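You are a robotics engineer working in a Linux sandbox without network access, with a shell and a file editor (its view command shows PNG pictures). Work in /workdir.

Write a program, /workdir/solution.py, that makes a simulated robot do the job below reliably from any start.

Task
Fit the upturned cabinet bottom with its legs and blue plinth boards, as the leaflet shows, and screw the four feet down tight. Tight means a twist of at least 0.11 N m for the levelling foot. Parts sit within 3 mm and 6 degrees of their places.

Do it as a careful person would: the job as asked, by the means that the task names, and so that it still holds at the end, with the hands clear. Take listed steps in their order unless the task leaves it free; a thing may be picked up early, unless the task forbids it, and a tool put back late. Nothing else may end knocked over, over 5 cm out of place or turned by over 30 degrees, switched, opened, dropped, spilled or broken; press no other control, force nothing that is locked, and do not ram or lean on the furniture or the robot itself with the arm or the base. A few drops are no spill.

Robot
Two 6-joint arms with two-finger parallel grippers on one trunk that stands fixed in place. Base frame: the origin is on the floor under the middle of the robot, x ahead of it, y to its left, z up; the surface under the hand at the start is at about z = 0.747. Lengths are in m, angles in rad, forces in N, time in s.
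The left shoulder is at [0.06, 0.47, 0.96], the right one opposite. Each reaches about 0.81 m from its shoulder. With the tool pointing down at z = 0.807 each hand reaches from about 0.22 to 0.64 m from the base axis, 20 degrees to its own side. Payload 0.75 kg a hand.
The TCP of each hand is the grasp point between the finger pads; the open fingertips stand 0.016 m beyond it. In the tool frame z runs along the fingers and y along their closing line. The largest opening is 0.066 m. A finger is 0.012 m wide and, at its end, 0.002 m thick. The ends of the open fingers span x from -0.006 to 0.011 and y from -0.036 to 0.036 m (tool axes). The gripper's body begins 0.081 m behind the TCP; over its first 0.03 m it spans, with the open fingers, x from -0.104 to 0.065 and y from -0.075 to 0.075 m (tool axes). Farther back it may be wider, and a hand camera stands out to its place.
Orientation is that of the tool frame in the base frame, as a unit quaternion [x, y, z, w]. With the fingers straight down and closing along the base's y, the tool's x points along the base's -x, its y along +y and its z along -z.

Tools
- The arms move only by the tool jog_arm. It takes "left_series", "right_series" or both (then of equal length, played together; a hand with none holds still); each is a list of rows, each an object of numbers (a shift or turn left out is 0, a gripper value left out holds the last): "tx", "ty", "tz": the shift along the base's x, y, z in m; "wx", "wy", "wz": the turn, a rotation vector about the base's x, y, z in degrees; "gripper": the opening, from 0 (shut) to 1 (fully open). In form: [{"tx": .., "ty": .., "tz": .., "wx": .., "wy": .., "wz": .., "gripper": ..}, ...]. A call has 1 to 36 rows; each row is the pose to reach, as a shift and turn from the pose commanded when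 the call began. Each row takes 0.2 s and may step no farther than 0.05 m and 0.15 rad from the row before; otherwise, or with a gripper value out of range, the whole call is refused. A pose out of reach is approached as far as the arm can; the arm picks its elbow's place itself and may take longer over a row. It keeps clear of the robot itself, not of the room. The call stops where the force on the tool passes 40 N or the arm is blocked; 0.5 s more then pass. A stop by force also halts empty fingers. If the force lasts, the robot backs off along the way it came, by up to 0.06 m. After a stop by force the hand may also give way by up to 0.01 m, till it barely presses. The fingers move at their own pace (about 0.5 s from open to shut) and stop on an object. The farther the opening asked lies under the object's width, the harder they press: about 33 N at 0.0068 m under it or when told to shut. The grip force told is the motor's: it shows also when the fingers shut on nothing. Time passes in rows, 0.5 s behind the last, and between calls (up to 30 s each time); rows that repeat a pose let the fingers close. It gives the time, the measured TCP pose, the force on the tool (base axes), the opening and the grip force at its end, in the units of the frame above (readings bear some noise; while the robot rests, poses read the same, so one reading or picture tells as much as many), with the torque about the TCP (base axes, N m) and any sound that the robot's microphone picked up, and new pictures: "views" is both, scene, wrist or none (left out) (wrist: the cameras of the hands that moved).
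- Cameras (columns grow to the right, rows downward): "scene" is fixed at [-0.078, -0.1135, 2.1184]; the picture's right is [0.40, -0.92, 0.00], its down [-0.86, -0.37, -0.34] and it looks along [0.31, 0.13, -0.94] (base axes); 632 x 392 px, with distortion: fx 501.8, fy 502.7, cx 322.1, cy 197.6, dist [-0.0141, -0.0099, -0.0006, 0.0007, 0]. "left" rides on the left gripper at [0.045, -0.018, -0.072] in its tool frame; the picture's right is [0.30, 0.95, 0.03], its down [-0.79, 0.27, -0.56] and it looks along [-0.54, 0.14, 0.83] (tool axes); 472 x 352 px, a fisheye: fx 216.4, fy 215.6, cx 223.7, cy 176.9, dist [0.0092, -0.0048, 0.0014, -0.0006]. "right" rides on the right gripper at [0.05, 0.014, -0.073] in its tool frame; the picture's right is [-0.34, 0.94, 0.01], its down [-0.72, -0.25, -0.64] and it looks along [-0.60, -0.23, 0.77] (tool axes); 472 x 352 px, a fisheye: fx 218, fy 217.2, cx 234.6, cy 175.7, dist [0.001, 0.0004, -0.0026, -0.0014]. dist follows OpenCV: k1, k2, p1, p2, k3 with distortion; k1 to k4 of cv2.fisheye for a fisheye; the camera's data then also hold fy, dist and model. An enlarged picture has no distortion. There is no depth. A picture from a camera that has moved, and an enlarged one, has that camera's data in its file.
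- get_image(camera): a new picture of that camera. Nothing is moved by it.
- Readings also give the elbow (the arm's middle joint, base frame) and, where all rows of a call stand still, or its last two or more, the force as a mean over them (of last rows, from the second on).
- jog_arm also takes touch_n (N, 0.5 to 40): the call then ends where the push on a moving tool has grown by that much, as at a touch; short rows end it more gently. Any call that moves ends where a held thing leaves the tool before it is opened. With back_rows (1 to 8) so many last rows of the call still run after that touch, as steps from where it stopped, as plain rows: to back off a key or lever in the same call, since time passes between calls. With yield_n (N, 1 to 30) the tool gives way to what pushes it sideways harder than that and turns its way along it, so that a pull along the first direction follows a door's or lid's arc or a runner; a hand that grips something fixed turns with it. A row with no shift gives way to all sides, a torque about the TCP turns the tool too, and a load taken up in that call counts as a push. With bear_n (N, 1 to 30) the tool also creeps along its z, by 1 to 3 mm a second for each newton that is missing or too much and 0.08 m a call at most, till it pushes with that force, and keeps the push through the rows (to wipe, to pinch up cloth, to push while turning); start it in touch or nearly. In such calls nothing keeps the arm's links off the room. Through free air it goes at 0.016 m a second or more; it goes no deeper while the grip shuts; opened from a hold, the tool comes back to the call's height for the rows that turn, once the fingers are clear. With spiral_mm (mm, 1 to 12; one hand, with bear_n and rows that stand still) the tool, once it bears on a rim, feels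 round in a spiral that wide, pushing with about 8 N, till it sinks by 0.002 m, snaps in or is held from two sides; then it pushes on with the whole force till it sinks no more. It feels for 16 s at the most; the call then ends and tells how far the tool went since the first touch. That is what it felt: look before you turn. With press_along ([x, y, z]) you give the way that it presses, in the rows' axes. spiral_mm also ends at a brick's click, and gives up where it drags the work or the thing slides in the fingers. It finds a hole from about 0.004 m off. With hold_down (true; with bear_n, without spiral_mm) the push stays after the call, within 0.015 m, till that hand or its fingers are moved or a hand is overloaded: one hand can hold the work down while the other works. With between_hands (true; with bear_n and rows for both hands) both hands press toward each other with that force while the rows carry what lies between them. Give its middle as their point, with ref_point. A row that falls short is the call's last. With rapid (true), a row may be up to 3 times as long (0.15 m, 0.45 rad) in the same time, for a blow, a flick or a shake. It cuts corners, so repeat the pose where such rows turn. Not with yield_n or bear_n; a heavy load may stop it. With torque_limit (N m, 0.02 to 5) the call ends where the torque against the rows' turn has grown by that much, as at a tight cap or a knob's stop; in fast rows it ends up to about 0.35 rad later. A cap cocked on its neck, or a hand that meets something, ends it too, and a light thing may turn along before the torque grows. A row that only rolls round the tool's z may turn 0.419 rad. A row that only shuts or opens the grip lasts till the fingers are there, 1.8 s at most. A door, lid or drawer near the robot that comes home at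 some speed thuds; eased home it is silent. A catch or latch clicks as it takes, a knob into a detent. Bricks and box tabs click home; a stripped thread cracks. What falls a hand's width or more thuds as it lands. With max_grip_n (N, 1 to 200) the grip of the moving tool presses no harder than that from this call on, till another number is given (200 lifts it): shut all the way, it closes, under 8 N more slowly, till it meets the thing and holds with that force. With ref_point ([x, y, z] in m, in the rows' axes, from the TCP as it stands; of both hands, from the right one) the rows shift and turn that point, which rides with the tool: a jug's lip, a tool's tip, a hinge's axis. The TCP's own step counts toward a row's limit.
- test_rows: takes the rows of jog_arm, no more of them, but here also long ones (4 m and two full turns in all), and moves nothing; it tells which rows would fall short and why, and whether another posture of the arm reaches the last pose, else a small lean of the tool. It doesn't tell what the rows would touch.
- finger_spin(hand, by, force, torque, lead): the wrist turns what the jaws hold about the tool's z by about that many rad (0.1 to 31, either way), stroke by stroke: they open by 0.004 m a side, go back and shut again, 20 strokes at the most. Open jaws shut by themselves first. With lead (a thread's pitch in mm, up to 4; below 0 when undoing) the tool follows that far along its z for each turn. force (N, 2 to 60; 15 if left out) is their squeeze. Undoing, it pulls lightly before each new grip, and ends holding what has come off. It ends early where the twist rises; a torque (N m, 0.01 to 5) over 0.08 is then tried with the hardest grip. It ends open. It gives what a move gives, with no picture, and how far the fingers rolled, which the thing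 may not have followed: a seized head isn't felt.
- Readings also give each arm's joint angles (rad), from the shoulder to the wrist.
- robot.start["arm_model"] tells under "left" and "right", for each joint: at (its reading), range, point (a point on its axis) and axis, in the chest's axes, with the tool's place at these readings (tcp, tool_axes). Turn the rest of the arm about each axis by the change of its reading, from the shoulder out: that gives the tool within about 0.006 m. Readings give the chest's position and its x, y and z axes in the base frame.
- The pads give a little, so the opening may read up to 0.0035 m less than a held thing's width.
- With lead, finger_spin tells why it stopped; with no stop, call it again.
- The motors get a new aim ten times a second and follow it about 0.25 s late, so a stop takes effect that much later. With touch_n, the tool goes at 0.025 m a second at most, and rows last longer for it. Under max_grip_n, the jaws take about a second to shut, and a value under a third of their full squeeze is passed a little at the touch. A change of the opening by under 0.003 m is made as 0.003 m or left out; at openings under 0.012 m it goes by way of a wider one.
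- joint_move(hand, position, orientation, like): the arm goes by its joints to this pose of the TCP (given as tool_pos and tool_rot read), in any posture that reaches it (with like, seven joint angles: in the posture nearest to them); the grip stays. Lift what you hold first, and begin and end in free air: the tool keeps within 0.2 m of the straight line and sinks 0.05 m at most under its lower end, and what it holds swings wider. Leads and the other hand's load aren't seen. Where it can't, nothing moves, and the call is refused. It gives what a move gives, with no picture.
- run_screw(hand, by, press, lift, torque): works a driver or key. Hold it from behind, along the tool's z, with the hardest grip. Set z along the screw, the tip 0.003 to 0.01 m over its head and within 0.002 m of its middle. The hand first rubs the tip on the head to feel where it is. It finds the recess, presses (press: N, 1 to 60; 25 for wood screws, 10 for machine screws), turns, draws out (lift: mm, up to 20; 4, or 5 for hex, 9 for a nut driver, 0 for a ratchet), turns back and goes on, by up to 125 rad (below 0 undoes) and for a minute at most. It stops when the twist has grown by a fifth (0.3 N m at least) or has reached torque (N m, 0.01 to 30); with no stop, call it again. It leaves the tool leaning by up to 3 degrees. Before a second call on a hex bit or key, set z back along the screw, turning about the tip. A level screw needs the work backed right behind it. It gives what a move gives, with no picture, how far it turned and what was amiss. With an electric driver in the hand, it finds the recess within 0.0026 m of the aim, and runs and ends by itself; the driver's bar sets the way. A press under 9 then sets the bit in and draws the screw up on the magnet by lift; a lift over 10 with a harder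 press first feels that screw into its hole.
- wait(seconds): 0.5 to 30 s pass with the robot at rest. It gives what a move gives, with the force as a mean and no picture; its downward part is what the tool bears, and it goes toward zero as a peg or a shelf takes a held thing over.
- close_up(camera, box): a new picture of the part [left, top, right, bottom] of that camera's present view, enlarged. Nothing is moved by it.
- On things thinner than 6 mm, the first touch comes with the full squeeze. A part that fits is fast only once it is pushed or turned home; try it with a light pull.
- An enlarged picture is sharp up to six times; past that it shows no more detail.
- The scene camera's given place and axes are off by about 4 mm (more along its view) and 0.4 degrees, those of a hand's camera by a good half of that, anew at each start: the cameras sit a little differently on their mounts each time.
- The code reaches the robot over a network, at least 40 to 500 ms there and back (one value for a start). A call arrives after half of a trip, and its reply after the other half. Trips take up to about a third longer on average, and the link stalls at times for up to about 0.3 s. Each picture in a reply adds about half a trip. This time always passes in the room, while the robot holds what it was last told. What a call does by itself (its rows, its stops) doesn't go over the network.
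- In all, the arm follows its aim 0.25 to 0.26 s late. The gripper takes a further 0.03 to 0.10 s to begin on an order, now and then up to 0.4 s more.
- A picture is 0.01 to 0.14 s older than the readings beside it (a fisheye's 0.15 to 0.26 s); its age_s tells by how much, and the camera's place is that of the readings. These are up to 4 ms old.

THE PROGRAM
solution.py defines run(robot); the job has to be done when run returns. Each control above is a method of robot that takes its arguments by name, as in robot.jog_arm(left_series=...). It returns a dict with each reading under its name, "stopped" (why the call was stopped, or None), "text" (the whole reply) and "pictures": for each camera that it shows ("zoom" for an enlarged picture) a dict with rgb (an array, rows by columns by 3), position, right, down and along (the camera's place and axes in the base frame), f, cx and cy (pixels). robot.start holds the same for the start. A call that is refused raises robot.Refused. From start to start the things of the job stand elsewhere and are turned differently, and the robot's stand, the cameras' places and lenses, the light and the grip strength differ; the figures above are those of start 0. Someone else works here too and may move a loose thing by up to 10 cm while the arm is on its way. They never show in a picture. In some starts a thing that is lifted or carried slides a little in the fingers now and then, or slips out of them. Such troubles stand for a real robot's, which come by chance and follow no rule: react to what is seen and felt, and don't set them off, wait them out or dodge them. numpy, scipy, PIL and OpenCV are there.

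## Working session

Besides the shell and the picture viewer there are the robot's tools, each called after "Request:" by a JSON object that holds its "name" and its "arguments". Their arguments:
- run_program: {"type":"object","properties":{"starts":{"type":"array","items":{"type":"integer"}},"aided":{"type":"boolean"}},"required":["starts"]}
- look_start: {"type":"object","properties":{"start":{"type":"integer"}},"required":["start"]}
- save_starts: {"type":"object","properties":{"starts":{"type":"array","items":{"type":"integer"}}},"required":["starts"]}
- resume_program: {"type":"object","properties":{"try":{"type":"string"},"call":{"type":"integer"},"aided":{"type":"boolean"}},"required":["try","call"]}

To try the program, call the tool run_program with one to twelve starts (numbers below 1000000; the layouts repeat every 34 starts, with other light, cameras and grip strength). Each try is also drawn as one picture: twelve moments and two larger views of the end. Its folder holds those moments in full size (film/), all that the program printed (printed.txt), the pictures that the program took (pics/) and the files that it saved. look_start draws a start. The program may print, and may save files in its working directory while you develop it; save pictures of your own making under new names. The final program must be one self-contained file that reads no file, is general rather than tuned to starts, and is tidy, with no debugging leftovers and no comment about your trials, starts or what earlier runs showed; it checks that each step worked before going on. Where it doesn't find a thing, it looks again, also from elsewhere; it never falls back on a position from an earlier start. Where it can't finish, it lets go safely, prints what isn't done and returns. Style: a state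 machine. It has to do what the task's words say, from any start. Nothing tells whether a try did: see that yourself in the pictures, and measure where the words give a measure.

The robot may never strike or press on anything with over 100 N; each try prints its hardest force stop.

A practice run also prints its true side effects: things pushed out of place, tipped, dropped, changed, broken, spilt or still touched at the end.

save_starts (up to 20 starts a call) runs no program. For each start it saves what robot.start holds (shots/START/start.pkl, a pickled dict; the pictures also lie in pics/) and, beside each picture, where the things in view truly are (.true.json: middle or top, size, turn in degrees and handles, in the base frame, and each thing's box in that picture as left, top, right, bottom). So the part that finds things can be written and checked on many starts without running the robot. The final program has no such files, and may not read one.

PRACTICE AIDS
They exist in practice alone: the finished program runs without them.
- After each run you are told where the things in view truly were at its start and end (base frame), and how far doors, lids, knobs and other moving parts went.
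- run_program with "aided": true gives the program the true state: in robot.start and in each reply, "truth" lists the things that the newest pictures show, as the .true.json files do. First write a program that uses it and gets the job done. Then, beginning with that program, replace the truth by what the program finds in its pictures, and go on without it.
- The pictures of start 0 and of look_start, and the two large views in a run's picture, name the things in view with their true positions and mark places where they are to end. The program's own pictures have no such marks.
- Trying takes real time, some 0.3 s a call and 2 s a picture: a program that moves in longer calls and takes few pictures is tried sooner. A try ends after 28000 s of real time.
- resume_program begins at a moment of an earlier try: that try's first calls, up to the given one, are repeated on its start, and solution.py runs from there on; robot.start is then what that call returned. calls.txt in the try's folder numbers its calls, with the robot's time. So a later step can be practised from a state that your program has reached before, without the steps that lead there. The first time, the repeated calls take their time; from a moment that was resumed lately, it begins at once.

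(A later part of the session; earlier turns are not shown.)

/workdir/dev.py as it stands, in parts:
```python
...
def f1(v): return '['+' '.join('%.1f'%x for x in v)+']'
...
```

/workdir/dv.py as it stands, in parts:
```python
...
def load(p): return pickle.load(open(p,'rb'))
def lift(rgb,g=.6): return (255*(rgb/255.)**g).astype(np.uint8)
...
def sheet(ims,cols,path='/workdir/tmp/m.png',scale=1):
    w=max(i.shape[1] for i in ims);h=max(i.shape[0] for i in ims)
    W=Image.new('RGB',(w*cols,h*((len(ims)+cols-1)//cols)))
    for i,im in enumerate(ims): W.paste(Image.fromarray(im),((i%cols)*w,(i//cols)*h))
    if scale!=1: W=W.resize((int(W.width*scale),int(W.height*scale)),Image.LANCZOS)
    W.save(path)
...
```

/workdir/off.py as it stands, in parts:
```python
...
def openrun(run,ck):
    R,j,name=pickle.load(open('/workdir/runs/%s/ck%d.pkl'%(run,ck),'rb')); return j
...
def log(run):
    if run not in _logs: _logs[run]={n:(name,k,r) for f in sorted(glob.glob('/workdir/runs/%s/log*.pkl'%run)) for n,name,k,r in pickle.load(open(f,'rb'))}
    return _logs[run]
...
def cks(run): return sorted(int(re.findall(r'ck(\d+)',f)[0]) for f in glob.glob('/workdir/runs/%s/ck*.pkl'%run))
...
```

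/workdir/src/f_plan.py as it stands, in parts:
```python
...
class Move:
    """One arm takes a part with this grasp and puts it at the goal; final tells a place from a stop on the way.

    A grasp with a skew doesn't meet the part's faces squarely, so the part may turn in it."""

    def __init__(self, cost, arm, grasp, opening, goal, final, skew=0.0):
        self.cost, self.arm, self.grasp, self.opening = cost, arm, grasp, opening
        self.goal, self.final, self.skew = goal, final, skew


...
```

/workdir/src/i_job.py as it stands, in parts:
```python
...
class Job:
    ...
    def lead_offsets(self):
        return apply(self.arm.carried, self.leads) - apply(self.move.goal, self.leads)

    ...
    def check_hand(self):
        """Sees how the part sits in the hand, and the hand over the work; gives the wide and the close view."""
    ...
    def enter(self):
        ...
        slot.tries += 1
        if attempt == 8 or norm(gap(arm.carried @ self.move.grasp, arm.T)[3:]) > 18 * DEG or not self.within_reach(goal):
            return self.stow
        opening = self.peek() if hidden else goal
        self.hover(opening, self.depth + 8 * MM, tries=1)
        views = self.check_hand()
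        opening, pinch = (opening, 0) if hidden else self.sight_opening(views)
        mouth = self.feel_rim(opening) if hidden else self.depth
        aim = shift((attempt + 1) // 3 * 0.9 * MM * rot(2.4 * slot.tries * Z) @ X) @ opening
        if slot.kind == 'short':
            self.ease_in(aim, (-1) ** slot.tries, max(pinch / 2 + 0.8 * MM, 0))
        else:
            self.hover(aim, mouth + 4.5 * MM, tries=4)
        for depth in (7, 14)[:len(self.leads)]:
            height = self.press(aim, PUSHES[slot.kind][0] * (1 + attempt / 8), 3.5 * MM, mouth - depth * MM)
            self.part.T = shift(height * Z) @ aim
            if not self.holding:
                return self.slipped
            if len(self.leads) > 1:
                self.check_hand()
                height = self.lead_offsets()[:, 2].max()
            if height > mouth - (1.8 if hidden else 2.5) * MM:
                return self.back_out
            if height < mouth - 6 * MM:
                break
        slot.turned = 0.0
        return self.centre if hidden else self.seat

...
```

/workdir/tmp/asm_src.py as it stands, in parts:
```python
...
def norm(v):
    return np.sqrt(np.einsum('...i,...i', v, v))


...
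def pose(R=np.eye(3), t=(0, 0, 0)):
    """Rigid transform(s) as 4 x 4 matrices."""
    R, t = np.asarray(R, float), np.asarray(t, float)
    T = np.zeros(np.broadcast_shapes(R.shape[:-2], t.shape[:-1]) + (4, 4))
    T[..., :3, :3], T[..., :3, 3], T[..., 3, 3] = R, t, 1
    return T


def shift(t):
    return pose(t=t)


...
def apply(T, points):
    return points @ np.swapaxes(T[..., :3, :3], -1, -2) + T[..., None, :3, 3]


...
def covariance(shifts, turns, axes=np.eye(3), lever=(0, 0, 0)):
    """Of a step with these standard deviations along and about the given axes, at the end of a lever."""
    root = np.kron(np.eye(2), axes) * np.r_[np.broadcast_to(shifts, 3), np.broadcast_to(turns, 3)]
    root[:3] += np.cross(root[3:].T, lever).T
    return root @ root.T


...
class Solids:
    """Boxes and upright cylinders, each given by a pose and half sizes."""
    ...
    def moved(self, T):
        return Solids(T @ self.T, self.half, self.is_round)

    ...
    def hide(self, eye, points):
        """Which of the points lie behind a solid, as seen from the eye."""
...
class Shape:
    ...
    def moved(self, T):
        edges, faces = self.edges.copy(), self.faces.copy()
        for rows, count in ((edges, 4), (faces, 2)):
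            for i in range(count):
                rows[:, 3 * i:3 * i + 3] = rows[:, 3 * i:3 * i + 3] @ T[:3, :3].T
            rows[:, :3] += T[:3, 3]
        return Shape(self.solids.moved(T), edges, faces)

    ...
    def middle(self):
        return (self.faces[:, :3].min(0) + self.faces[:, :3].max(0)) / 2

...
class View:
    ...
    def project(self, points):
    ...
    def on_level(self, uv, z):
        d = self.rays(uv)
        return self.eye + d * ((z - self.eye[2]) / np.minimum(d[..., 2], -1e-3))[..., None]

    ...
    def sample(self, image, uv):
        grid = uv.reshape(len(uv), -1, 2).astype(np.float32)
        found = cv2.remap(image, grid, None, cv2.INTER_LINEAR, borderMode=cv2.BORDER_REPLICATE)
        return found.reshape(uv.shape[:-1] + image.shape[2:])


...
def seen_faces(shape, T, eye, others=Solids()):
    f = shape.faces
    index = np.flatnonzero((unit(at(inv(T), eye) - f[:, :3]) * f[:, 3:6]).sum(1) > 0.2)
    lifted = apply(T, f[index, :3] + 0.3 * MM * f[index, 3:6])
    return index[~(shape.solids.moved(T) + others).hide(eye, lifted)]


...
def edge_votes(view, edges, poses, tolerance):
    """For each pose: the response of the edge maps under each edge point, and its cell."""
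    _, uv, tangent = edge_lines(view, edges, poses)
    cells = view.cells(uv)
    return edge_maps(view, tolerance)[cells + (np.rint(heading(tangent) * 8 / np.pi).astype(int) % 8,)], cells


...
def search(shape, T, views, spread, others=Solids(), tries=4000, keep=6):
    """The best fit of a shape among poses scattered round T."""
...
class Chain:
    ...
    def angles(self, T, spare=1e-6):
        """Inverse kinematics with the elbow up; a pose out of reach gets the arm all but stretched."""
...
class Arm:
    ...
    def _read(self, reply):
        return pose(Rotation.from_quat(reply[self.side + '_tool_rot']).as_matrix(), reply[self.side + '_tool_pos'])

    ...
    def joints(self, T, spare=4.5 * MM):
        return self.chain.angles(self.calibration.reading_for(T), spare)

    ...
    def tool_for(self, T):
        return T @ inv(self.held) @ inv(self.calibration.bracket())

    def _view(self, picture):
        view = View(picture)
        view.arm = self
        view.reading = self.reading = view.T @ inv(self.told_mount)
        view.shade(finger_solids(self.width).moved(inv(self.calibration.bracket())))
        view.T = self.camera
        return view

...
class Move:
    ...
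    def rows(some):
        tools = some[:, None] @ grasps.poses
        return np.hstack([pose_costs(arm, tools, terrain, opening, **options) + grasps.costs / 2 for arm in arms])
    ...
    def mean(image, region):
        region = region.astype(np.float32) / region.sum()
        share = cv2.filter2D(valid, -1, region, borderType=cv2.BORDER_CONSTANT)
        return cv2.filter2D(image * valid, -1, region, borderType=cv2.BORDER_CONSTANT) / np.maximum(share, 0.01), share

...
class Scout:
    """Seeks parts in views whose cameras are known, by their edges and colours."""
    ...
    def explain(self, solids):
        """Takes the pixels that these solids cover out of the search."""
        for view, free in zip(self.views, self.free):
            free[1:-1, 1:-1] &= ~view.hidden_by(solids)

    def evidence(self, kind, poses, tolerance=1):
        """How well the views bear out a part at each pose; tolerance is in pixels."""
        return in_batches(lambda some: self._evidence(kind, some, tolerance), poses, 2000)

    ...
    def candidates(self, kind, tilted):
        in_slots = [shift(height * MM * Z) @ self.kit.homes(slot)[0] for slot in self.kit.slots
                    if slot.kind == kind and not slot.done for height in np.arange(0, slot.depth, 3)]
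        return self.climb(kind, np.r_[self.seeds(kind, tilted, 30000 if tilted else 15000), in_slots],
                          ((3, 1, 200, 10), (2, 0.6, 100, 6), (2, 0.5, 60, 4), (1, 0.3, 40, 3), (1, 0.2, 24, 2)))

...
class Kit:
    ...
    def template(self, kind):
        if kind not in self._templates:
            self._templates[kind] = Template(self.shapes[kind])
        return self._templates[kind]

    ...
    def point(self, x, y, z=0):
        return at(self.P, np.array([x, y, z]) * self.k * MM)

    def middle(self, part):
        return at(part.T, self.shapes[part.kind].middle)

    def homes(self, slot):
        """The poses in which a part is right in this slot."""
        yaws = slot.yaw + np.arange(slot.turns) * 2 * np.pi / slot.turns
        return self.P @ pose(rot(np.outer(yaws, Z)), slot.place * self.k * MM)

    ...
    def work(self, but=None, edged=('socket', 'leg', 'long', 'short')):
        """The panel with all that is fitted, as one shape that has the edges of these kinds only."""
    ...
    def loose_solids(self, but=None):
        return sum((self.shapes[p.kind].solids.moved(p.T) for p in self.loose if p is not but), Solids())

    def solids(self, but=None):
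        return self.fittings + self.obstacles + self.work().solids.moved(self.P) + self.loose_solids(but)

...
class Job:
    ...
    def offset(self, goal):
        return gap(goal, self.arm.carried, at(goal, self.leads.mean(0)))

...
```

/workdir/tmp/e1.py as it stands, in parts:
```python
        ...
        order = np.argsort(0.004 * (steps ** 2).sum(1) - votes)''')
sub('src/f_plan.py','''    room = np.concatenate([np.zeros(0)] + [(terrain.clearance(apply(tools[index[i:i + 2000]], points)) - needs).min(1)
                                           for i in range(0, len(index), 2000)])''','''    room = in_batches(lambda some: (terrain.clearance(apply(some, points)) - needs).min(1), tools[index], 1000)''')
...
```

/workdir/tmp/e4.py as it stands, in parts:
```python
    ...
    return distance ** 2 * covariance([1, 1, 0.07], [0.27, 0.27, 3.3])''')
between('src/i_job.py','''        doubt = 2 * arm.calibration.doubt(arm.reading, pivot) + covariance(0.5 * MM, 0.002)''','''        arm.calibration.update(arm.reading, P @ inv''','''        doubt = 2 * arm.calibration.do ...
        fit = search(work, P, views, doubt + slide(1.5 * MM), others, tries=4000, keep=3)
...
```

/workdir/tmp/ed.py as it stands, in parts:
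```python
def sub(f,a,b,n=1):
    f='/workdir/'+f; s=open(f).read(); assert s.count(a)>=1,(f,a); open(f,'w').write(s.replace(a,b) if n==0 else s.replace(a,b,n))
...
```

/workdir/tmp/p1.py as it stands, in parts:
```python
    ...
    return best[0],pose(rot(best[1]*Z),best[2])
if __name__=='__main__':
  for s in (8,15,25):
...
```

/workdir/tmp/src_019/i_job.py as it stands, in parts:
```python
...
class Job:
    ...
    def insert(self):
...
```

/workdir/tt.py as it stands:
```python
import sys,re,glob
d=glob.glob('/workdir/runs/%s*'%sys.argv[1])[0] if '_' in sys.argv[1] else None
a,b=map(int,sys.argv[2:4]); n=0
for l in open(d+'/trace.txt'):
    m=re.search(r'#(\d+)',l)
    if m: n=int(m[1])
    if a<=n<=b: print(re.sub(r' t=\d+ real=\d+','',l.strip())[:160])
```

```bash
cd /workdir && python tt.py 037_start99 86 215 | grep -v "^CHOOSE\|^GRASP\|^RELEASE\|^BACK" | cut -c1-130 | head -75
```

```text
see work 0.93 179 [0.3 0.0 0.1 0.0 0.0 0.1] #86
see socket 0.74 372 [-0.3 0.5 -0.6 0.4 -0.0 -0.0] #86
see socket 0.57 412 [-0.1 0.6 0.7 1.0 0.2 0.0] #86
misfit [-0.2 -0.0 0.4 0.6 -0.1 0.4] True
APPROACH #86 near left socket left cost 0.0 final True lean 1/0 at [251.0 100.5 781.3]
see socket 0.82 173 [1.2 -0.8 1.6 -1.1 0.5 -0.3] #88
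see socket 0.57 197 [-0.1 0.3 0.4 0.5 0.3 -0.2] #88
see socket 0.78 187 [-0.1 0.2 0.1 0.3 0.1 -0.1] #90
see socket 0.56 208 [-0.1 1.2 1.1 2.4 -0.7 0.4] #90
grip 0.0 -> 30.8 F [0.3 -1.5 6.0] [-0.2 1.6 -1.1 0.3 0.1 -0.0]
CARRY #92
see socket 0.78 165 [0.7 -0.7 -0.0 1.0 0.3 0.0] #96
see work 0.67 515 [0.6 -1.2 0.1 -0.0 -0.1 0.1] #96
ENTER #96
hover 17.5 [-0.1 0.3 17.0 -0.0 0.3 -0.4] F [-0.4 -1.2 2.3] #97
see socket 0.76 165 [0.0 0.0 -0.0 -0.0 0.0 0.0] #99
see work 0.68 444 [0.2 -0.4 0.2 -0.0 -0.1 0.1] #99
opening [0.0 -0.0 0.0 0.0 0.0 0.0] pinch -0.0
hover 14.0 [-0.3 -0.2 14.4 0.1 0.1 0.2] F [0.6 -0.6 2.4] #102
press 8 to 2.5 [0.4 1.6 9.4 0.2 -0.2 -0.1] F [-0.3 0.4 12.5] load 10.0 #105
ENTER #107
hover 17.5 [-2.1 -1.0 16.0 -0.2 0.1 -0.1] F [1.2 -2.4 1.8] #108
see socket 0.76 165 [0.0 0.0 0.0 0.1 0.0 0.0] #110
see work 0.66 453 [0.4 -0.2 0.1 -0.0 -0.0 0.1] #110
opening [0.0 -0.0 0.0 0.0 0.0 0.0] pinch -0.0
hover 14.0 [-0.2 -0.3 13.8 -0.1 -0.1 -0.0] F [0.5 -1.7 2.7] #111
press 9 to 2.5 [1.7 1.1 9.4 0.2 -0.1 -0.2] F [-2.1 1.5 13.1] load 11.0 #114
ENTER #116
hover 17.5 [0.5 1.7 17.9 0.1 0.1 -0.5] F [0.3 -1.5 2.2] #117
see socket 0.78 165 [-0.0 0.0 0.0 0.1 0.0 0.0] #119
see work 0.66 443 [0.2 -0.5 0.1 -0.0 -0.0 0.0] #119
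opening [0.0 -0.0 0.0 0.0 0.0 0.0] pinch -0.0
hover 14.0 [-0.3 -0.5 13.2 0.1 -0.1 0.1] F [0.3 -1.4 2.9] #120
press 10 to 2.5 [1.3 0.6 9.1 0.1 -0.3 0.0] F [1.0 0.6 16.7] load 11.8 #123
ENTER #125
hover 17.5 [-0.4 -0.5 15.9 -0.1 0.2 -0.2] F [1.3 -1.6 2.9] #126
see socket 0.76 165 [0.0 -0.0 0.0 0.2 0.0 -0.0] #128
see work 0.66 442 [0.0 -0.2 0.0 -0.0 -0.0 0.0] #128
opening [0.0 -0.0 0.0 0.0 0.0 0.0] pinch -0.0
hover 14.0 [-0.0 -0.1 13.9 -0.1 0.1 -0.4] F [0.7 -0.7 2.2] #131
press 11 to 2.5 [1.3 0.9 9.3 0.2 -0.4 0.2] F [0.2 -0.9 18.2] load 11.7 #134
ENTER #136
hover 17.5 [0.1 -0.3 16.9 0.2 -0.3 -0.2] F [1.3 -1.0 2.1] #137
see socket 0.76 165 [-0.0 0.0 0.0 0.1 0.0 0.0] #139
see work 0.66 443 [0.3 -0.4 0.2 -0.0 -0.1 0.0] #139
opening [0.0 -0.0 0.0 0.0 0.0 0.0] pinch -0.0
hover 14.0 [0.2 0.6 13.3 -0.0 -0.2 -0.2] F [1.5 -0.7 2.5] #140
press 12 to 2.5 [1.4 0.6 9.4 0.3 -0.1 -0.0] F [0.2 1.5 15.7] load 13.0 #143
ENTER #145
hover 17.5 [1.3 0.8 16.8 0.3 -0.3 -0.1] F [0.5 -1.6 2.4] #146
see socket 0.76 165 [-0.0 0.0 -0.0 0.3 0.0 -0.0] #148
see work 0.67 432 [0.1 -0.1 0.1 -0.0 -0.0 0.0] #148
opening [0.0 -0.0 0.0 0.0 0.0 0.0] pinch -0.0
hover 14.0 [-0.6 -0.8 13.7 0.1 0.1 0.3] F [0.3 -1.4 2.9] #150
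press 13 to 2.5 [1.0 -0.2 9.3 0.1 -0.2 -0.2] F [-0.7 1.1 17.4] load 15.0 #154
ENTER #156
hover 17.5 [-0.7 -1.0 16.9 -0.2 0.2 -0.1] F [1.1 -2.4 2.3] #157
see socket 0.78 165 [0.0 0.0 -0.0 0.2 0.1 0.0] #159
see work 0.66 453 [0.3 -0.5 -0.0 -0.0 -0.1 -0.0] #159
opening [0.0 -0.0 0.0 0.0 0.0 0.0] pinch -0.0
hover 14.0 [0.3 0.9 13.1 0.3 -0.3 -0.1] F [-1.3 0.1 1.8] #161
press 14 to 2.5 [1.0 -0.4 9.3 -0.0 -0.1 0.3] F [-1.5 2.1 18.4] load 16.0 #165
ENTER #167
hover 17.5 [0.2 -1.3 17.7 -0.1 0.1 0.3] F [1.6 -0.8 2.4] #168
see socket 0.79 165 [0.0 0.0 0.0 0.3 0.1 -0.0] #170
see work 0.65 454 [0.2 -0.2 0.1 -0.0 -0.0 0.0] #170
opening [0.0 -0.0 0.0 0.0 0.0 0.0] pinch -0.0
hover 14.0 [0.1 0.3 14.0 -0.1 0.2 -0.1] F [1.6 -0.3 2.2] #171
press 15 to 2.5 [2.2 0.0 9.3 0.2 -0.3 -0.1] F [-0.4 2.0 20.8] load 16.8 #175
ENTER #177
STOW #177
CARRY #177
see socket 0.79 165 [-0.1 0.0 0.1 -1.2 -0.1 -0.1] #181
see work 0.72 189 [0.9 0.6 0.3 0.1 -0.1 -0.2] #181
SET_DOWN #181
```

```bash
cd /workdir && cat > tmp/q31.py <<'EOF'
import sys; sys.path.insert(0,'/workdir')
from off import *
run=sys.argv[1]; L=log(run); a,b=map(int,sys.argv[2:4])
j=openrun(run,min(c for c in cks(run) if c>=b)); arm=j.arm; goal=j.move.goal
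for n in range(a,b):
    name,k,r=L[n]
    if name!='jog_arm': continue
    arm.reading=arm._read(r); rows=k[arm.side+'_series']; last=rows[-1]
    print(n,len(rows),'cmd',f1(np.array([last[c] for c in('tx','ty','tz')])@j.kit.P[:3,:3]*1e3),'off',f1(np.kron(np.eye(2),j.kit.P[:3,:3].T)@j.offset(goal)*U),'dq',f1((arm.chain.angles(arm.reading)-arm.joints(arm.tool_for(shift(j.offset(goal)[2]*Z)@goal)))*1e3),'F',f1(r[arm.side+'_force']))
print(arm.chain.angles(arm.reading))
EOF
python tmp/q31.py 037_start99 100 107;python tmp/q31.py 037_start99 108 116; python tmp/q31.py 037_start99 117 125;  python tmp/q31.py 037_start99 168 177; grep -h -B2 "^BACK_OUT" runs/037*/trace.txt runs/036*/trace.txt | grep -A1 "hover 1[34]\." | grep -v "^--" | cut -c1-75 | paste - - | sed 's/  */ /g' | cut -c1-170
```

```text
100 6 cmd [-0.3 -0.4 -2.9] off [0.7 -1.2 15.5 -0.2 0.3 -0.3] dq [4.2 2.6 4.5 -0.6 -7.5 10.8] F [1.0 -0.8 2.0]
101 6 cmd [-0.8 0.7 -0.9] off [-0.8 1.3 14.7 0.1 -0.1 0.4] dq [-3.9 -0.7 -1.1 -0.8 2.4 -10.2] F [0.5 -0.9 2.3]
102 6 cmd [0.4 -1.0 -0.5] off [-0.5 -0.2 14.4 0.0 0.2 0.2] dq [1.2 -0.3 -0.4 -3.5 -1.7 -0.1] F [0.6 -0.6 2.4]
103 2 cmd [-0.7 3.4 -3.4] off [0.1 1.3 11.2 -0.0 -0.3 -0.4] dq [-4.9 -0.1 -0.2 4.8 4.2 -2.1] F [2.2 -0.6 1.7]
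104 2 cmd [1.8 -1.8 -3.5] off [0.3 1.7 9.4 0.2 -0.2 -0.0] dq [-2.7 0.8 1.3 -1.1 3.6 -1.2] F [-0.5 -1.2 7.4]
105 2 cmd [1.3 0.2 -3.0] off [0.3 1.6 9.4 0.2 -0.2 -0.0] dq [-2.6 0.6 1.0 -1.1 3.7 -1.0] F [-0.3 0.4 12.5]
106 3 cmd [-6.4 -1.4 10.5] off [0.2 1.7 9.3 0.2 -0.2 -0.0] dq [-3.0 0.6 1.1 -1.1 3.7 -1.4] F [0.8 -1.9 1.7]
[-0.7   1.07  1.89 -0.04  0.78  0.7 ]
108 6 cmd [7.0 2.2 -11.6] off [-2.0 -0.8 16.0 -0.2 -0.0 -0.1] dq [-3.5 -3.9 -6.5 4.0 0.5 -4.7] F [1.2 -2.4 1.8]
111 6 cmd [1.2 0.3 -2.4] off [-0.4 -0.4 13.9 -0.1 -0.1 -0.0] dq [-1.5 -1.2 -2.1 3.8 0.8 -3.8] F [0.5 -1.7 2.7]
112 2 cmd [0.8 1.5 -3.5] off [2.0 1.0 10.0 0.1 -0.2 -0.0] dq [0.9 3.1 5.2 0.7 1.9 1.0] F [0.1 -0.7 1.7]
113 2 cmd [-6.0 -1.7 -1.0] off [1.7 1.0 9.5 0.1 -0.2 0.2] dq [0.4 2.4 4.1 0.6 2.3 -3.7] F [-4.3 4.4 7.8]
114 2 cmd [2.6 3.0 -3.5] off [1.6 1.1 9.5 0.2 -0.1 -0.2] dq [1.3 2.3 3.8 -2.1 2.6 6.3] F [-2.1 1.5 13.1]
115 3 cmd [-0.2 -2.8 9.1] off [2.0 2.5 9.3 0.5 -0.3 -0.2] dq [0.1 1.8 3.0 -4.8 8.9 7.0] F [1.6 -1.3 -2.7]
[-0.7   1.07  1.89 -0.04  0.78  0.71]
117 6 cmd [5.3 1.5 -11.7] off [0.8 1.7 17.9 0.1 0.0 -0.5] dq [-1.0 3.4 5.7 -3.3 -1.0 9.9] F [0.3 -1.5 2.2]
120 6 cmd [-0.2 -2.0 -3.7] off [0.2 -1.3 13.3 0.1 -0.0 0.1] dq [3.5 -2.2 -3.8 -0.8 2.7 1.6] F [0.3 -1.4 2.9]
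121 2 cmd [-0.5 3.6 -3.7] off [2.0 0.2 9.4 0.2 -0.4 0.1] dq [2.4 0.2 0.2 1.8 7.1 0.1] F [1.4 -0.6 2.8]
122 2 cmd [-0.1 0.2 -3.9] off [2.0 0.1 9.2 0.2 -0.4 0.1] dq [2.6 0.0 -0.1 1.8 7.2 0.3] F [-2.2 1.5 12.9]
123 2 cmd [1.7 1.6 -2.6] off [1.8 -0.1 9.2 0.1 -0.3 0.1] dq [2.7 0.4 0.7 1.7 4.9 0.5] F [1.0 0.6 16.7]
124 3 cmd [-4.2 -5.6 11.4] off [1.8 0.1 9.2 0.1 -0.3 0.1] dq [2.1 0.6 1.0 1.7 4.7 -0.1] F [2.9 -1.9 -1.4]
[-0.7   1.07  1.89 -0.04  0.77  0.71]
168 6 cmd [9.0 3.7 -12.3] off [0.3 -1.2 17.7 -0.1 -0.2 0.3] dq [1.1 -2.2 -3.8 5.1 3.2 -7.6] F [1.6 -0.8 2.4]
171 6 cmd [-0.0 -1.1 -3.5] off [0.2 -1.6 14.1 -0.1 0.2 -0.1] dq [4.4 0.3 0.6 -1.5 -4.2 8.0] F [1.6 -0.3 2.2]
172 2 cmd [-2.6 -3.1 -0.9] off [2.7 -1.1 9.4 0.2 -0.6 0.4] dq [5.2 -1.7 -3.3 4.9 11.3 -5.9] F [-4.1 3.9 0.6]
173 2 cmd [2.3 5.4 -7.2] off [2.3 -1.5 9.4 0.1 -0.4 0.1] dq [5.5 -1.0 -1.9 4.6 6.8 0.3] F [-2.6 3.3 13.0]
174 2 cmd [1.6 2.5 -3.4] off [2.3 -1.5 9.4 0.2 -0.4 -0.2] dq [6.6 -2.3 -4.1 2.0 9.9 7.7] F [-2.0 3.6 18.8]
175 2 cmd [1.6 1.3 -1.6] off [2.5 -1.8 9.3 0.2 -0.3 -0.1] dq [7.6 -1.3 -2.3 1.7 7.2 7.4] F [-0.4 2.0 20.8]
176 3 cmd [-5.0 -8.1 13.9] off [2.3 -1.7 9.3 0.2 -0.3 0.0] dq [7.0 -1.4 -2.5 1.8 7.2 5.5] F [-0.3 -1.0 2.4]
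[-0.69  1.08  1.9  -0.06  0.75  0.74]
 hover 14.0 [0.7 -0.8 14.3 -0.3 0.1 0.1] F [-0.2 -0.2 2.4] #38	 press 8 to 2.5 [-0.5 -0.1 9.3 0.1 0.1 0.1] F [0.1 -0.5 13.3] load 9.3 #
 hover 14.1 [0.1 0.4 14.6 0.3 -0.0 0.0] F [-3.0 3.3 2.2] #47	 press 8 to 2.6 [0.7 -0.6 10.6 -0.1 0.0 0.0] F [-5.9 5.1 8.6] load 8.7 #
 hover 14.1 [0.6 0.2 15.2 0.0 -0.2 -0.2] F [1.6 0.9 2.6] #94	 press 8 to 2.6 [0.3 -0.1 9.7 0.1 0.1 0.0] F [-0.3 -1.4 8.9] load 8.7 #1
 hover 13.8 [0.0 -0.3 13.7 0.1 0.3 -0.1] F [0.2 -1.5 2.8] #41	 press 8 to 2.3 [1.6 1.1 10.4 0.3 -0.1 0.0] F [-1.9 3.5 11.4] load 8.9 #
 hover 13.9 [0.7 0.4 14.6 0.2 0.2 -0.0] F [-3.3 2.4 1.7] #77	 press 8 to 2.4 [-1.4 -2.8 10.9 -0.5 -0.0 -0.1] F [6.1 -7.2 10.7] load 8
 hover 13.9 [-0.6 0.7 14.6 -0.2 0.1 -0.2] F [0.5 -1.1 2.9] #124	 press 8 to 2.4 [0.2 0.3 8.8 0.1 0.1 -0.0] F [3.8 -3.1 14.4] load 8.8 #1
 hover 13.9 [0.1 -0.0 14.5 -0.4 -0.2 -0.2] F [2.7 -3.2 2.0] #167	 press 8 to 2.4 [0.7 -0.5 9.5 0.0 0.1 0.2] F [-0.3 -0.1 11.0] load 8.7 #
 hover 14.0 [-0.1 0.1 13.2 -0.2 0.1 0.3] F [2.2 -0.4 2.9] #37	 press 8 to 2.5 [0.5 0.9 9.5 0.2 -0.0 0.0] F [-0.6 -0.4 11.2] load 9.4 #
 hover 14.0 [-0.3 -0.2 14.4 0.1 0.1 0.2] F [0.6 -0.6 2.4] #102	 press 8 to 2.5 [0.4 1.6 9.4 0.2 -0.2 -0.1] F [-0.3 0.4 12.5] load 10.0 
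 hover 14.0 [-0.2 -0.3 13.8 -0.1 -0.1 -0.0] F [0.5 -1.7 2.7] #111	 press 9 to 2.5 [1.7 1.1 9.4 0.2 -0.1 -0.2] F [-2.1 1.5 13.1] load 11.0 
 hover 14.0 [-0.3 -0.5 13.2 0.1 -0.1 0.1] F [0.3 -1.4 2.9] #120	 press 10 to 2.5 [1.3 0.6 9.1 0.1 -0.3 0.0] F [1.0 0.6 16.7] load 11.8 #
 hover 14.0 [-0.0 -0.1 13.9 -0.1 0.1 -0.4] F [0.7 -0.7 2.2] #131	 press 11 to 2.5 [1.3 0.9 9.3 0.2 -0.4 0.2] F [0.2 -0.9 18.2] load 11.7 
 hover 14.0 [0.2 0.6 13.3 -0.0 -0.2 -0.2] F [1.5 -0.7 2.5] #140	 press 12 to 2.5 [1.4 0.6 9.4 0.3 -0.1 -0.0] F [0.2 1.5 15.7] load 13.0 
 hover 14.0 [-0.6 -0.8 13.7 0.1 0.1 0.3] F [0.3 -1.4 2.9] #150	 press 13 to 2.5 [1.0 -0.2 9.3 0.1 -0.2 -0.2] F [-0.7 1.1 17.4] load 15.
 hover 14.0 [0.3 0.9 13.1 0.3 -0.3 -0.1] F [-1.3 0.1 1.8] #161	 press 14 to 2.5 [1.0 -0.4 9.3 -0.0 -0.1 0.3] F [-1.5 2.1 18.4] load 16.
 hover 14.0 [0.1 0.3 14.0 -0.1 0.2 -0.1] F [1.6 -0.3 2.2] #171	 press 15 to 2.5 [2.2 0.0 9.3 0.2 -0.3 -0.1] F [-0.4 2.0 20.8] load 16.8
 hover 14.0 [-0.0 -0.1 13.3 -0.1 0.3 -0.1] F [0.2 -1.3 2.8] #206	 press 8 to 2.5 [1.5 1.1 9.8 0.2 -0.4 0.2] F [0.3 1.8 13.5] load 10.0 #2
 hover 14.4 [0.5 1.0 13.4 0.0 0.2 -0.1] F [-3.1 1.1 1.3] #42	 press 8 to 2.9 [-1.5 -0.9 9.7 -0.0 0.0 -0.0] F [-11.2 5.1 8.0] load 8.5
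 hover 14.4 [-0.5 -0.1 15.0 -0.0 0.0 -0.0] F [-6.4 2.3 1.6] #54	 press 9 to 2.9 [-0.2 -1.2 9.7 -0.2 0.1 0.3] F [-8.7 5.0 9.0] load 9.5 #
 hover 13.8 [-0.9 -0.5 15.9 -0.2 0.2 -0.2] F [2.4 -2.0 2.5] #69	 press 8 to 2.3 [-1.6 -1.3 9.7 -0.1 0.2 0.4] F [-5.4 7.0 8.2] load 8.7 #
```

```bash
cd /workdir && cat > tmp/e6.py <<'EOF'
from ed import *
sub('src/i_job.py','''        aim = shift((attempt + 1) // 3 * 0.9 * MM * rot(2.4 * slot.tries * Z) @ X) @ opening
''','''        aim = shift((attempt + 1) // 3 * 0.8 * MM * rot(2.4 * slot.tries * Z) @ X - self.move.drift) @ opening
''')
sub('src/i_job.py','''            if len(self.leads) > 1:
                self.check_hand()
                height = self.lead_offsets()[:, 2].max()
''','''            if len(self.leads) > 1:
                self.check_hand()
                height = self.lead_offsets()[:, 2].max()
            else:
                self.move.drift = 0.6 * self.move.drift + 0.4 * self.offset(aim)[:3] * [1, 1, 0]
''')
sub('src/i_job.py','''            self.part.T = shift(height * Z) @ aim
''','''            self.part.T = shift(height * Z + self.move.drift) @ aim
''')
sub('src/f_plan.py','''    A grasp with a skew doesn't meet the part's faces squarely, so the part may turn in it."""''','''    A grasp with a skew doesn't meet the part's faces squarely, so the part may turn in it.
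    The drift is how far beside its aim the arm has been seen to land the part."""''')
sub('src/f_plan.py','''        self.goal, self.final, self.skew = goal, final, skew''','''        self.goal, self.final, self.skew, self.drift = goal, final, skew, np.zeros(3)''')
EOF
cd tmp && python e6.py && cd .. && python tt.py 037_start98 340 377 | grep -v "^GRASP\|^RELEASE" | cut -c1-150; echo; python tt.py 037_start45 410 470 | grep -v "see work" | cut -c1-220; grep found runs/037_start45/trace.txt | head -1
```

```text
VERIFY #341
see work 0.74 1152 [0.1 -0.2 0.5 -0.1 0.1 0.0] #343
see leg 0.75 220 [-0.2 0.6 -0.7 -0.3 0.1 0.1] #343
misfit [-0.1 0.6 0.4 -0.3 0.0 0.1] True
CHOOSE #343
APPROACH #343 near right leg right cost 12.1 final False lean 45/45 at [620.7 -20.0 801.5]
see leg 0.80 180 [-0.2 3.2 -0.7 0.0 0.1 6.9] #348
see leg 0.82 180 [-0.2 -0.1 0.7 0.1 -0.1 -0.2] #351
grip 0.0 -> 31.4 F [-1.1 -1.7 3.3] [0.7 -0.4 0.8 -0.0 0.0 -0.2]
CARRY #354
see leg 0.77 157 [-0.2 -0.9 0.5 0.1 -0.1 -0.2] #358
see work 0.58 1272 [-0.8 0.0 0.5 -0.0 -0.2 0.2] #358
see work 0.58 1274 [-0.8 -0.1 0.5 0.1 -0.2 0.3] #358
SET_DOWN #358
hover 6.0 [1.8 -1.1 9.9 -0.6 -0.3 -0.2] F [-1.0 0.0 2.0] #360
press 2 to -8.0 [0.1 -0.5 0.6 0.1 -0.1 -0.2] F [-2.6 -5.0 2.2] load 3.0 #365
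grip 40.0 -> 40.3 F [5.1 5.1 -0.6]
INSPECT #368
see work 0.73 1084 [-0.3 0.0 -0.8 -0.0 0.1 -0.3] #373
see work 0.70 1063 [-0.2 0.2 0.1 -0.0 0.0 -0.0] #375
see work 0.74 1006 [0.1 0.2 -0.2 -0.0 -0.0 -0.0] #377
found {'leg': 1, 'foot': 1} leg 1.5 (531,0,788) t69
CHOOSE #377
HUNT #377
SURVEY #377

found {'long': 1, 'short': 2, 'foot': 4} foot 9.5 (468,-187,768) t1; foot 8.9 (342,-173,768) t0; short 7.1 (368,-242,783) t0; short 5.5 (523,-259,783) t2; foot 
CHOOSE #421
HUNT #421
INSPECT #421
found {'long': 1}
CHOOSE #427
HUNT #427
INSPECT #427
found {'long': 1}
CHOOSE #436
HUNT #436
SURVEY #436
found {'long': 1, 'short': 2, 'foot': 4} short 8.3 (368,-242,785) t0; foot 9.3 (342,-173,767) t0; foot 7.9 (468,-186,768) t0; foot 7.9 (366,124,763) t0; short 5
CHOOSE #450
HUNT #450
INSPECT #450
found {'long': 1}
CHOOSE #456
HUNT #456
INSPECT #456
found {'long': 1} long 6.3 (535,398,783) t0
CHOOSE #464
APPROACH #464 near long board left cost 0.2 final True lean 0/0 at [535.6 398.7 783.3]
see long 0.70 338 [-0.1 0.5 1.5 0.2 -0.0 0.2] #466
see long 0.76 320 [-0.0 0.0 0.8 -0.1 -0.3 -0.0] #468
GRASP #468
grip 0.0 -> 10.6 F [0.8 0.1 3.6] [0.4 -0.4 0.2 0.0 0.3 0.1]
CARRY #470
    found {'long': 2, 'short': 2, 'leg': 4, 'socket': 4, 'foot': 4} long 7.0 (491,268,783) t1; foot 10.9 (366,123,763) t0; short 8.8 (370,-241,782) t0; foot 9.8 (343,-173,768) t0; socket 10.1 (359,59,766) t0; socket 9.9 (373,199,769) t0; leg 8.5 (407,-75,782) t1; foot 7.8 (469,-185,767) t0; socket 8.7 (350,-25,765) t1; short 5.4 (524,-258,783) t0; leg 6.4 (616,-97,783) t0; leg 6.1 (612,-35,783) t0; leg 4.9 (597,-158,783) t0; foot 4.7 (311,-293,751) t0; socket 2.9 (604,-197,764) t0
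```

```bash
cd /workdir && ls runs/037_start98/pics | tail -12; python - <<'EOF'
import sys; sys.path.insert(0,'/workdir')
from off import *
j=openrun('037_start98',377); print([(p.kind,f1(j.kit.middle(p)*1e3)) for p in j.kit.loose], j.spot, j.kit.letdowns and [(a,b) for a,b,c in j.kit.letdowns], j.kit.P[:3,3])
fs=sorted(glob.glob('/workdir/runs/037_start98/s37[357]*work.jpg'))
j=openrun('037_start45',22); L={n:(name,k,r) for n,name,k,r in load('/workdir/runs/037_start45/log00.pkl')}
print([(t['centre'],t['tilt']) for n in range(1,22) for t in L[n][2].get('truth',[]) if t['name'].startswith('long')][:12])
print(at(inv(j.kit.P),[.535,.398,.783]), j.kit.obstacles.T[:,:3,3], j.kit.obstacles.hide(j.kit.point(0,0,400),np.array([[.535,.398,.783]])))
ims=[np.array(Image.open(f)) for f in fs]+[cv2.resize(lift(list(L[n][2]['pictures'].values())[0]['rgb']),None,fx=2,fy=2) for n in range(5,22) if L[n][0]=='get_image'][1:4]
sheet(ims,3,scale=.66)
EOF
```

```text
419_left.json
419_left.png
421_left.json
421_left.png
425_left.json
425_left.png
429_right.json
429_right.png
431_right.json
431_right.png
433_right.json
433_right.png
[('long', '[510.3 292.8 799.4]'), ('short', '[397.2 -200.5 801.3]'), ('long', '[551.1 490.5 788.3]'), ('foot', '[430.0 -138.2 787.0]'), ('foot', '[491.8 -142.5 786.6]'), ('foot', '[414.4 -265.9 768.8]'), ('short', '[547.6 -208.3 803.3]'), ('leg', '[531.5 0.9 788.4]')] [0.49 0.09 0.82] [] [0.51 0.11 0.78]
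[([0.488, 0.27, 0.785], 0), ([0.532, 0.401, 0.785], 0), ([0.488, 0.27, 0.785], 0), ([0.532, 0.401, 0.785], 0), ([0.488, 0.27, 0.785], 0), ([0.532, 0.401, 0.785], 0), ([0.488, 0.27, 0.785], 0), ([0.532, 0.401, 0.785], 0), ([0.488, 0.27, 0.785], 0), ([0.532, 0.401, 0.785], 0), ([0.488, 0.27, 0.785], 0), ([0.532, 0.401, 0.785], 0)]
[ 0.33 -0.    0.02] [[0.77 0.04 0.89]
 [0.68 0.55 0.79]
 [0.83 0.54 0.78]
 [0.83 0.75 0.89]] [False]
```

View /workdir/tmp/m.png

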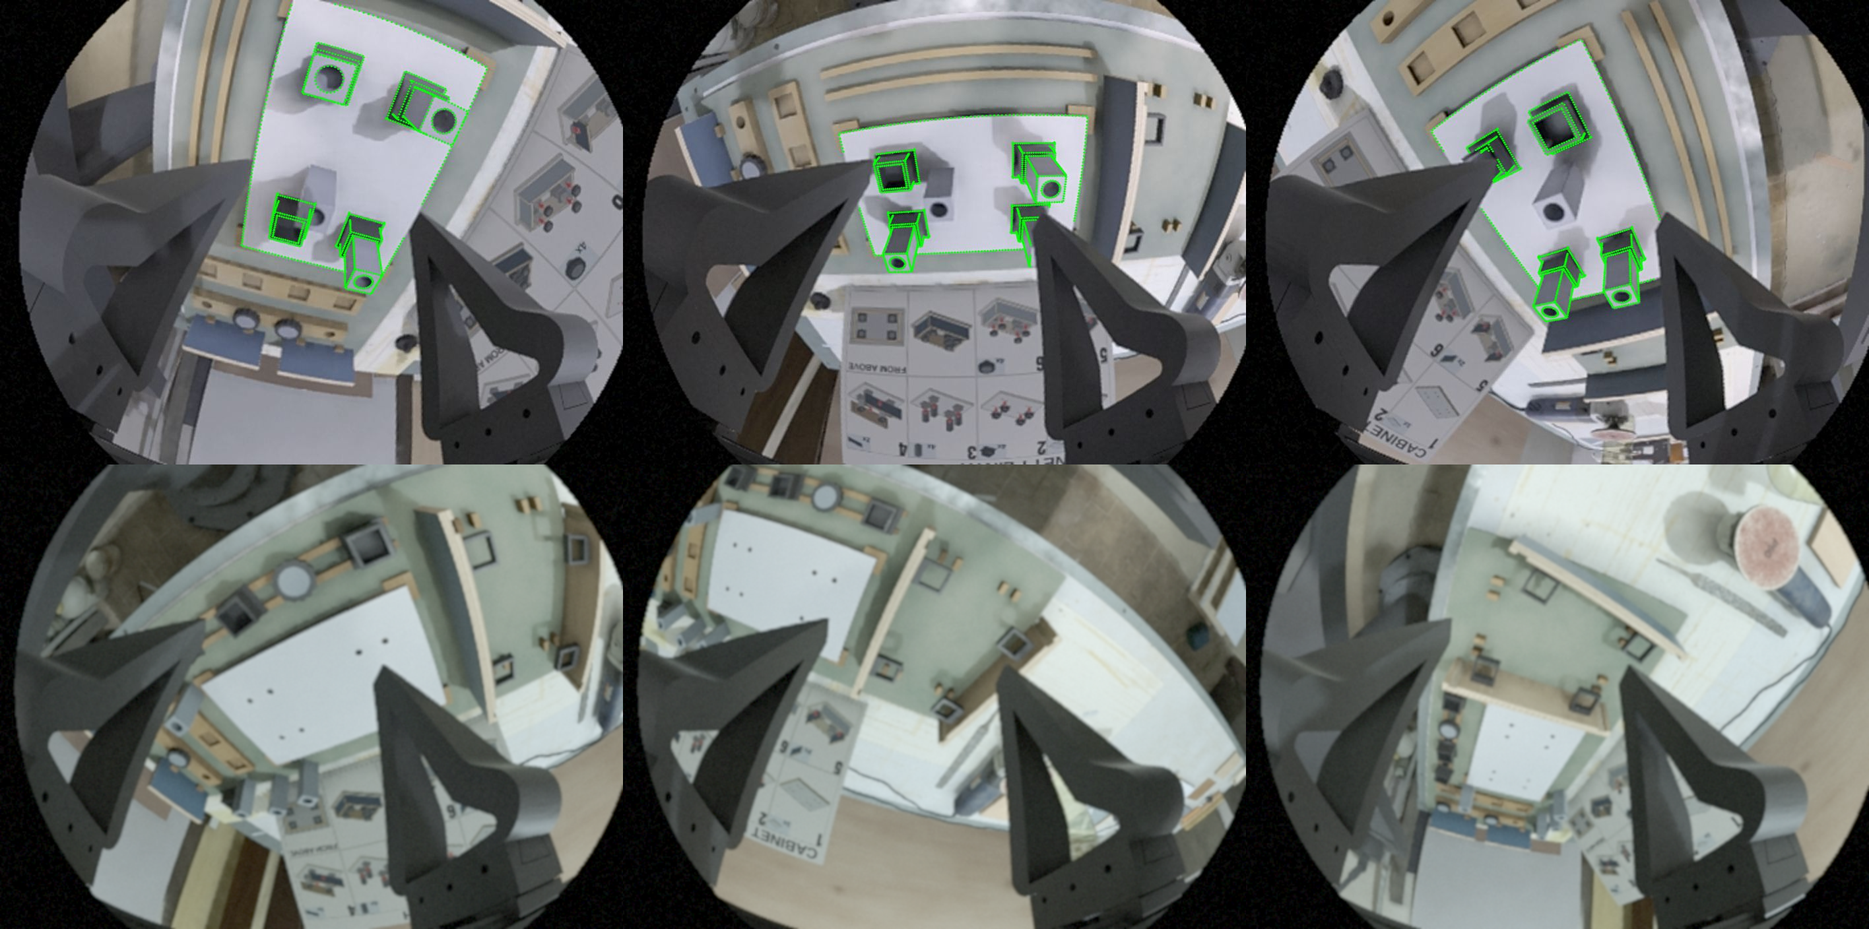

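```bash
cd /workdir && ls runs/037_start98/pics | tail -20 | grep png | tr '\n' ' '; cat runs/037_start98/pics/419_left.json | head -c 600; echo; cat > tmp/q32.py <<'EOF'
import sys; sys.path.insert(0,'/workdir')
from off import *
import json
def parts(sc,kind,T):
    t=sc.kit.template(kind); T=T[None]
    for view,free,paint in zip(sc.views,sc.free,sc.paints):
        sight=at(inv(T),view.eye)-t.middle; way=(sight@WAYS.T).argmax(1); e,f,b=(r[way] for r in(t.edges,t.faces,t.beside))
        votes,cells=edge_votes(view,e,T,1); fr=free[cells].mean(); lines=((votes-.41)*free[cells]).mean()
        cells=view.cells(view.project(apply(T,f[...,:3]))); up=(f[...,3:6]*T[:,None,2,:3]).sum(2)>.45
        col=(paint[cells+(f[...,6].astype(int),up.astype(int))]*free[cells]).mean()
        cells=view.cells(view.project(apply(T,b))); sp=(paint[cells][:,:,t.materials].max((2,3),initial=0)*free[cells]).mean()
        print('   d %.2f free %.2f lines %.2f col %.2f spill %.2f'%(norm(sight)[0],fr,5*lines,.6*col,.8*sp))
def case98():
    j=openrun('037_start98',377); views=[]
    for f in sorted(glob.glob('/workdir/runs/037_start98/pics/*_left.png'))[-6:-3]:
        p=json.load(open(f.replace('png','json'))); p['rgb']=np.array(Image.open(f).convert('RGB'))
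        j.arm.calibration.moved(np.ones(6)); v=j.arm._view(p); j.fix([v],Solids()); views.append(v)
    j.kit.loose=[p for p in j.kit.loose if p.kind!='leg']
    return j,views
if __name__=='__main__':
    j,views=case98(); kit=j.kit
    sc=Scout(kit,views,j.spot,.16); sc.explain(sum([kit.shapes[s.kind].solids.moved(kit.homes(s)[0]) for s in kit.slots if s.done],kit.loose_solids()))
    P=np.array([pose(rot(a*Z),(.494+dx,.083+dy,kit.P[2,3])) for a in np.arange(0,1.57,.1) for dx in np.arange(-.012,.012,.001) for dy in np.arange(-.012,.012,.001)])
    e=sc.evidence('leg',P); T=P[e.argmax()]; print(e.max(),T[:3,3]); parts(sc,'leg',T)
    c=sc.candidates('leg',0); print(c[:3,:3,3],sc.evidence('leg',c)[:3])
    j=openrun('037_start45',22); kit=j.kit; views=[s[0] for s in j.sightings]; sc=Scout(kit,views)
    P=np.array([pose(rot(a*Z),(.535+dx,.398+dy,.783))@shift(-kit.shapes['long'].middle) for a in np.arange(0,6.28,.015) for dx in np.arange(-.006,.006,.0015) for dy in np.arange(-.006,.006,.0015)])
    e=sc.evidence('long',P); T=P[e.argmax()]; print(len(views),e.max(),T[:3,3]); parts(sc,'long',T); print([sc.evidence('long',T[None],t) for t in(2,3)])
    c=sc.candidates('long',0); print(c[:3,:3,3],sc.evidence('long',c)[:3])
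EOF
python tmp/q32.py
```

```text
396_zoom.png 412_left.png 414_left.png 417_left.png 419_left.png 421_left.png 425_left.png 429_right.png 431_right.png 433_right.png {"position": [0.34, 0.1228, 1.038], "right": [0.3634, 0.9227, -0.1289], "down": [0.7666, -0.2175, 0.6041], "along": [0.5293, -0.3183, -0.7864], "f": 207.7, "cx": 250.2, "cy": 178.9, "fy": 206.9, "dist": [0.0147, -0.0055, 0.0027, -0.0002], "model": "fisheye", "age_s": 0.205}
1.8004699508206436 [0.49 0.09 0.78]
   d 0.22 free 0.72 lines 1.05 col -0.82 spill 0.32
   d 0.26 free 0.98 lines 1.82 col 0.37 spill 0.96
   d 0.22 free 1.00 lines 1.48 col -0.91 spill 0.09
[[0.48 0.19 0.77]
 [0.5  0.09 0.76]
 [0.55 0.03 0.77]] [0.89 0.28 0.22]
7 3.497062974168493 [0.54 0.42 0.75]
   d 0.53 free 0.54 lines 0.58 col 0.03 spill 0.46
   d 0.39 free 0.53 lines 0.56 col 0.08 spill 0.28
   d 0.42 free 0.95 lines 1.25 col 0.47 spill 0.42
   d 0.35 free 0.97 lines 1.26 col 0.35 spill 0.29
   d 0.51 free 0.42 lines 0.65 col -0.04 spill 0.22
   d 0.62 free 0.00 lines 0.00 col 0.00 spill 0.00
   d 0.78 free 0.90 lines 1.17 col -0.01 spill 0.54
[array([4.55]), array([4.68])]
[[0.49 0.25 0.75]
 [0.48 0.24 0.77]
 [0.46 0.25 0.75]] [6.84 1.34 0.54]
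```

```bash
cd /workdir && cat > tmp/q33.py <<'EOF'
from q32 import *
j,views=case98(); kit=j.kit
fit=search(kit.shapes['leg'],pose(rot(.4*Z),(.494,.085,kit.P[2,3])),views,covariance([5*MM,5*MM,.5*MM],[.001,.001,.5]),tries=20000); print(fit.score,fit.T[:3,3]*1e3)
sc=Scout(kit,views,j.spot,.16); sc.explain(sum([kit.shapes[s.kind].solids.moved(kit.homes(s)[0]) for s in kit.slots if s.done],kit.loose_solids())); print(sc.evidence('leg',fit.T[None])); parts(sc,'leg',fit.T)
for view,free in zip(views,sc.free):
    free=free[1:-1,1:-1]; uv = np.stack(np.indices(free.shape)[::-1], -1)
    x, y, _ = np.moveaxis(apply(inv(kit.P), view.on_level(uv, kit.point(0, 0, MAT_Z)[2])), -1, 0) / MM
    tone = np.log(view.tone + 5) @ np.array([[1 / 3, -1, -0.5], [1 / 3, 0, 1], [1 / 3, 1, -0.5]], np.float32)
    mat = tone[free & (abs(x) < 350) & (abs(y - 25) < 150) & ((abs(x) > 145) | (abs(y) > 100))]
    ref=np.median(mat[mat[:, 2] > np.median(mat[:, 2])], 0); tone=(tone-ref+[0,0,.015]).astype(np.float32); print('ref',ref,'panel',np.median(tone[free&(abs(x)<120)&(abs(y)<75)],0))
    for T in [fit.T]+[kit.homes(s)[0] for s in kit.slots[4:7]]:
        sh=kit.shapes['leg']; f=sh.faces[seen_faces(sh,T,view.eye,view.fingers)]; f=f[(f[:,6]==GREY)&(f[:,2]>.03)]
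        if len(f)<5: continue
        t=view.sample(tone,view.project(apply(T,f[:,:3])))
        print('    ',*[np.median(t[(f[:,3:6]==n).all(1)],0) for n in np.unique(f[:,3:6],axis=0)])
EOF
cd tmp && python q33.py; ls *.py | tr '\n' ' ' | cut -c1-900; cat dd.sh
```

```text
0.7191717346274905 [489.15  89.49 782.22]
[1.56]
   d 0.22 free 0.70 lines 1.16 col -0.79 spill 0.40
   d 0.26 free 0.98 lines 1.80 col 0.32 spill 0.99
   d 0.22 free 1.00 lines 1.43 col -0.93 spill 0.22
ref [ 4.51 -0.29  0.05] panel [ 0.65  0.41 -0.09]
     [ 0.2   0.49 -0.09] [ 0.29  0.51 -0.1 ]
     [ 0.52  0.46 -0.1 ] [-0.12  0.46 -0.11]
     [ 0.32  0.49 -0.09] [-0.2   0.47 -0.1 ] [ 0.23  0.52 -0.1 ]
     [ 0.45  0.48 -0.1 ]
ref [ 4.6  -0.03  0.04] panel [ 0.57  0.15 -0.08]
     [-0.39  0.23 -0.09] [ 0.33  0.22 -0.09]
     [ 0.28  0.22 -0.08] [-0.69  0.22 -0.09] [ 0.25  0.22 -0.08]
     [ 0.03  0.21 -0.09] [ 0.57  0.17 -0.09] [-0.12  0.16 -0.09]
ref [ 4.56 -0.31  0.05] panel [ 0.55  0.43 -0.09]
     [-0.1   0.47 -0.1 ] [-0.16  0.49 -0.1 ] [ 0.54  0.46 -0.1 ]
     [-0.34  0.53 -0.1 ] [ 0.41  0.45 -0.09] [-0.3   0.48 -0.1 ]
     [-0.35  0.5  -0.1 ] [ 0.41  0.46 -0.09] [-0.02  0.43 -0.1 ]
_all.py a1.py a2.py a3.py asm_src.py c1.py cl.py cl2.py d1.py d2.py e1.py e2.py e3.py e4.py e5.py e6.py e9.py ed.py f1.py f2.py f3.py g1.py g2.py g3.py gr.py ih.py j1.py k1.py k2.py lint.py m1.py m2.py m3.py m4.py m5.py mem.py p1.py p2.py p2b.py p3.py p4.py p5.py p6.py p7.py pic.py pl1.py pl2.py q1.py q10.py q11.py q12.py q13.py q14.py q15.py q16.py q17.py q18.py q19.py q2.py q20.py q21.py q22.py q23.py q24.py q3.py q30.py q31.py q32.py q33.py q4.py q5.py q6.py q7.py q8.py q9.py r1.py r2.py r3.py rv1.py rv2.py rv3.py rv4.py rv5.py s1.py s2.py s3.py shape0.py t1.py v1.py w1.py w2.py 
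cd /workdir; export OMP_NUM_THREADS=1; (python tmp/$1.py 0 2 > tmp/o0.txt 2>&1 &  python tmp/$1.py 1 2 > tmp/o1.txt 2>&1; wait); cat tmp/o0.txt tmp/o1.txt
```

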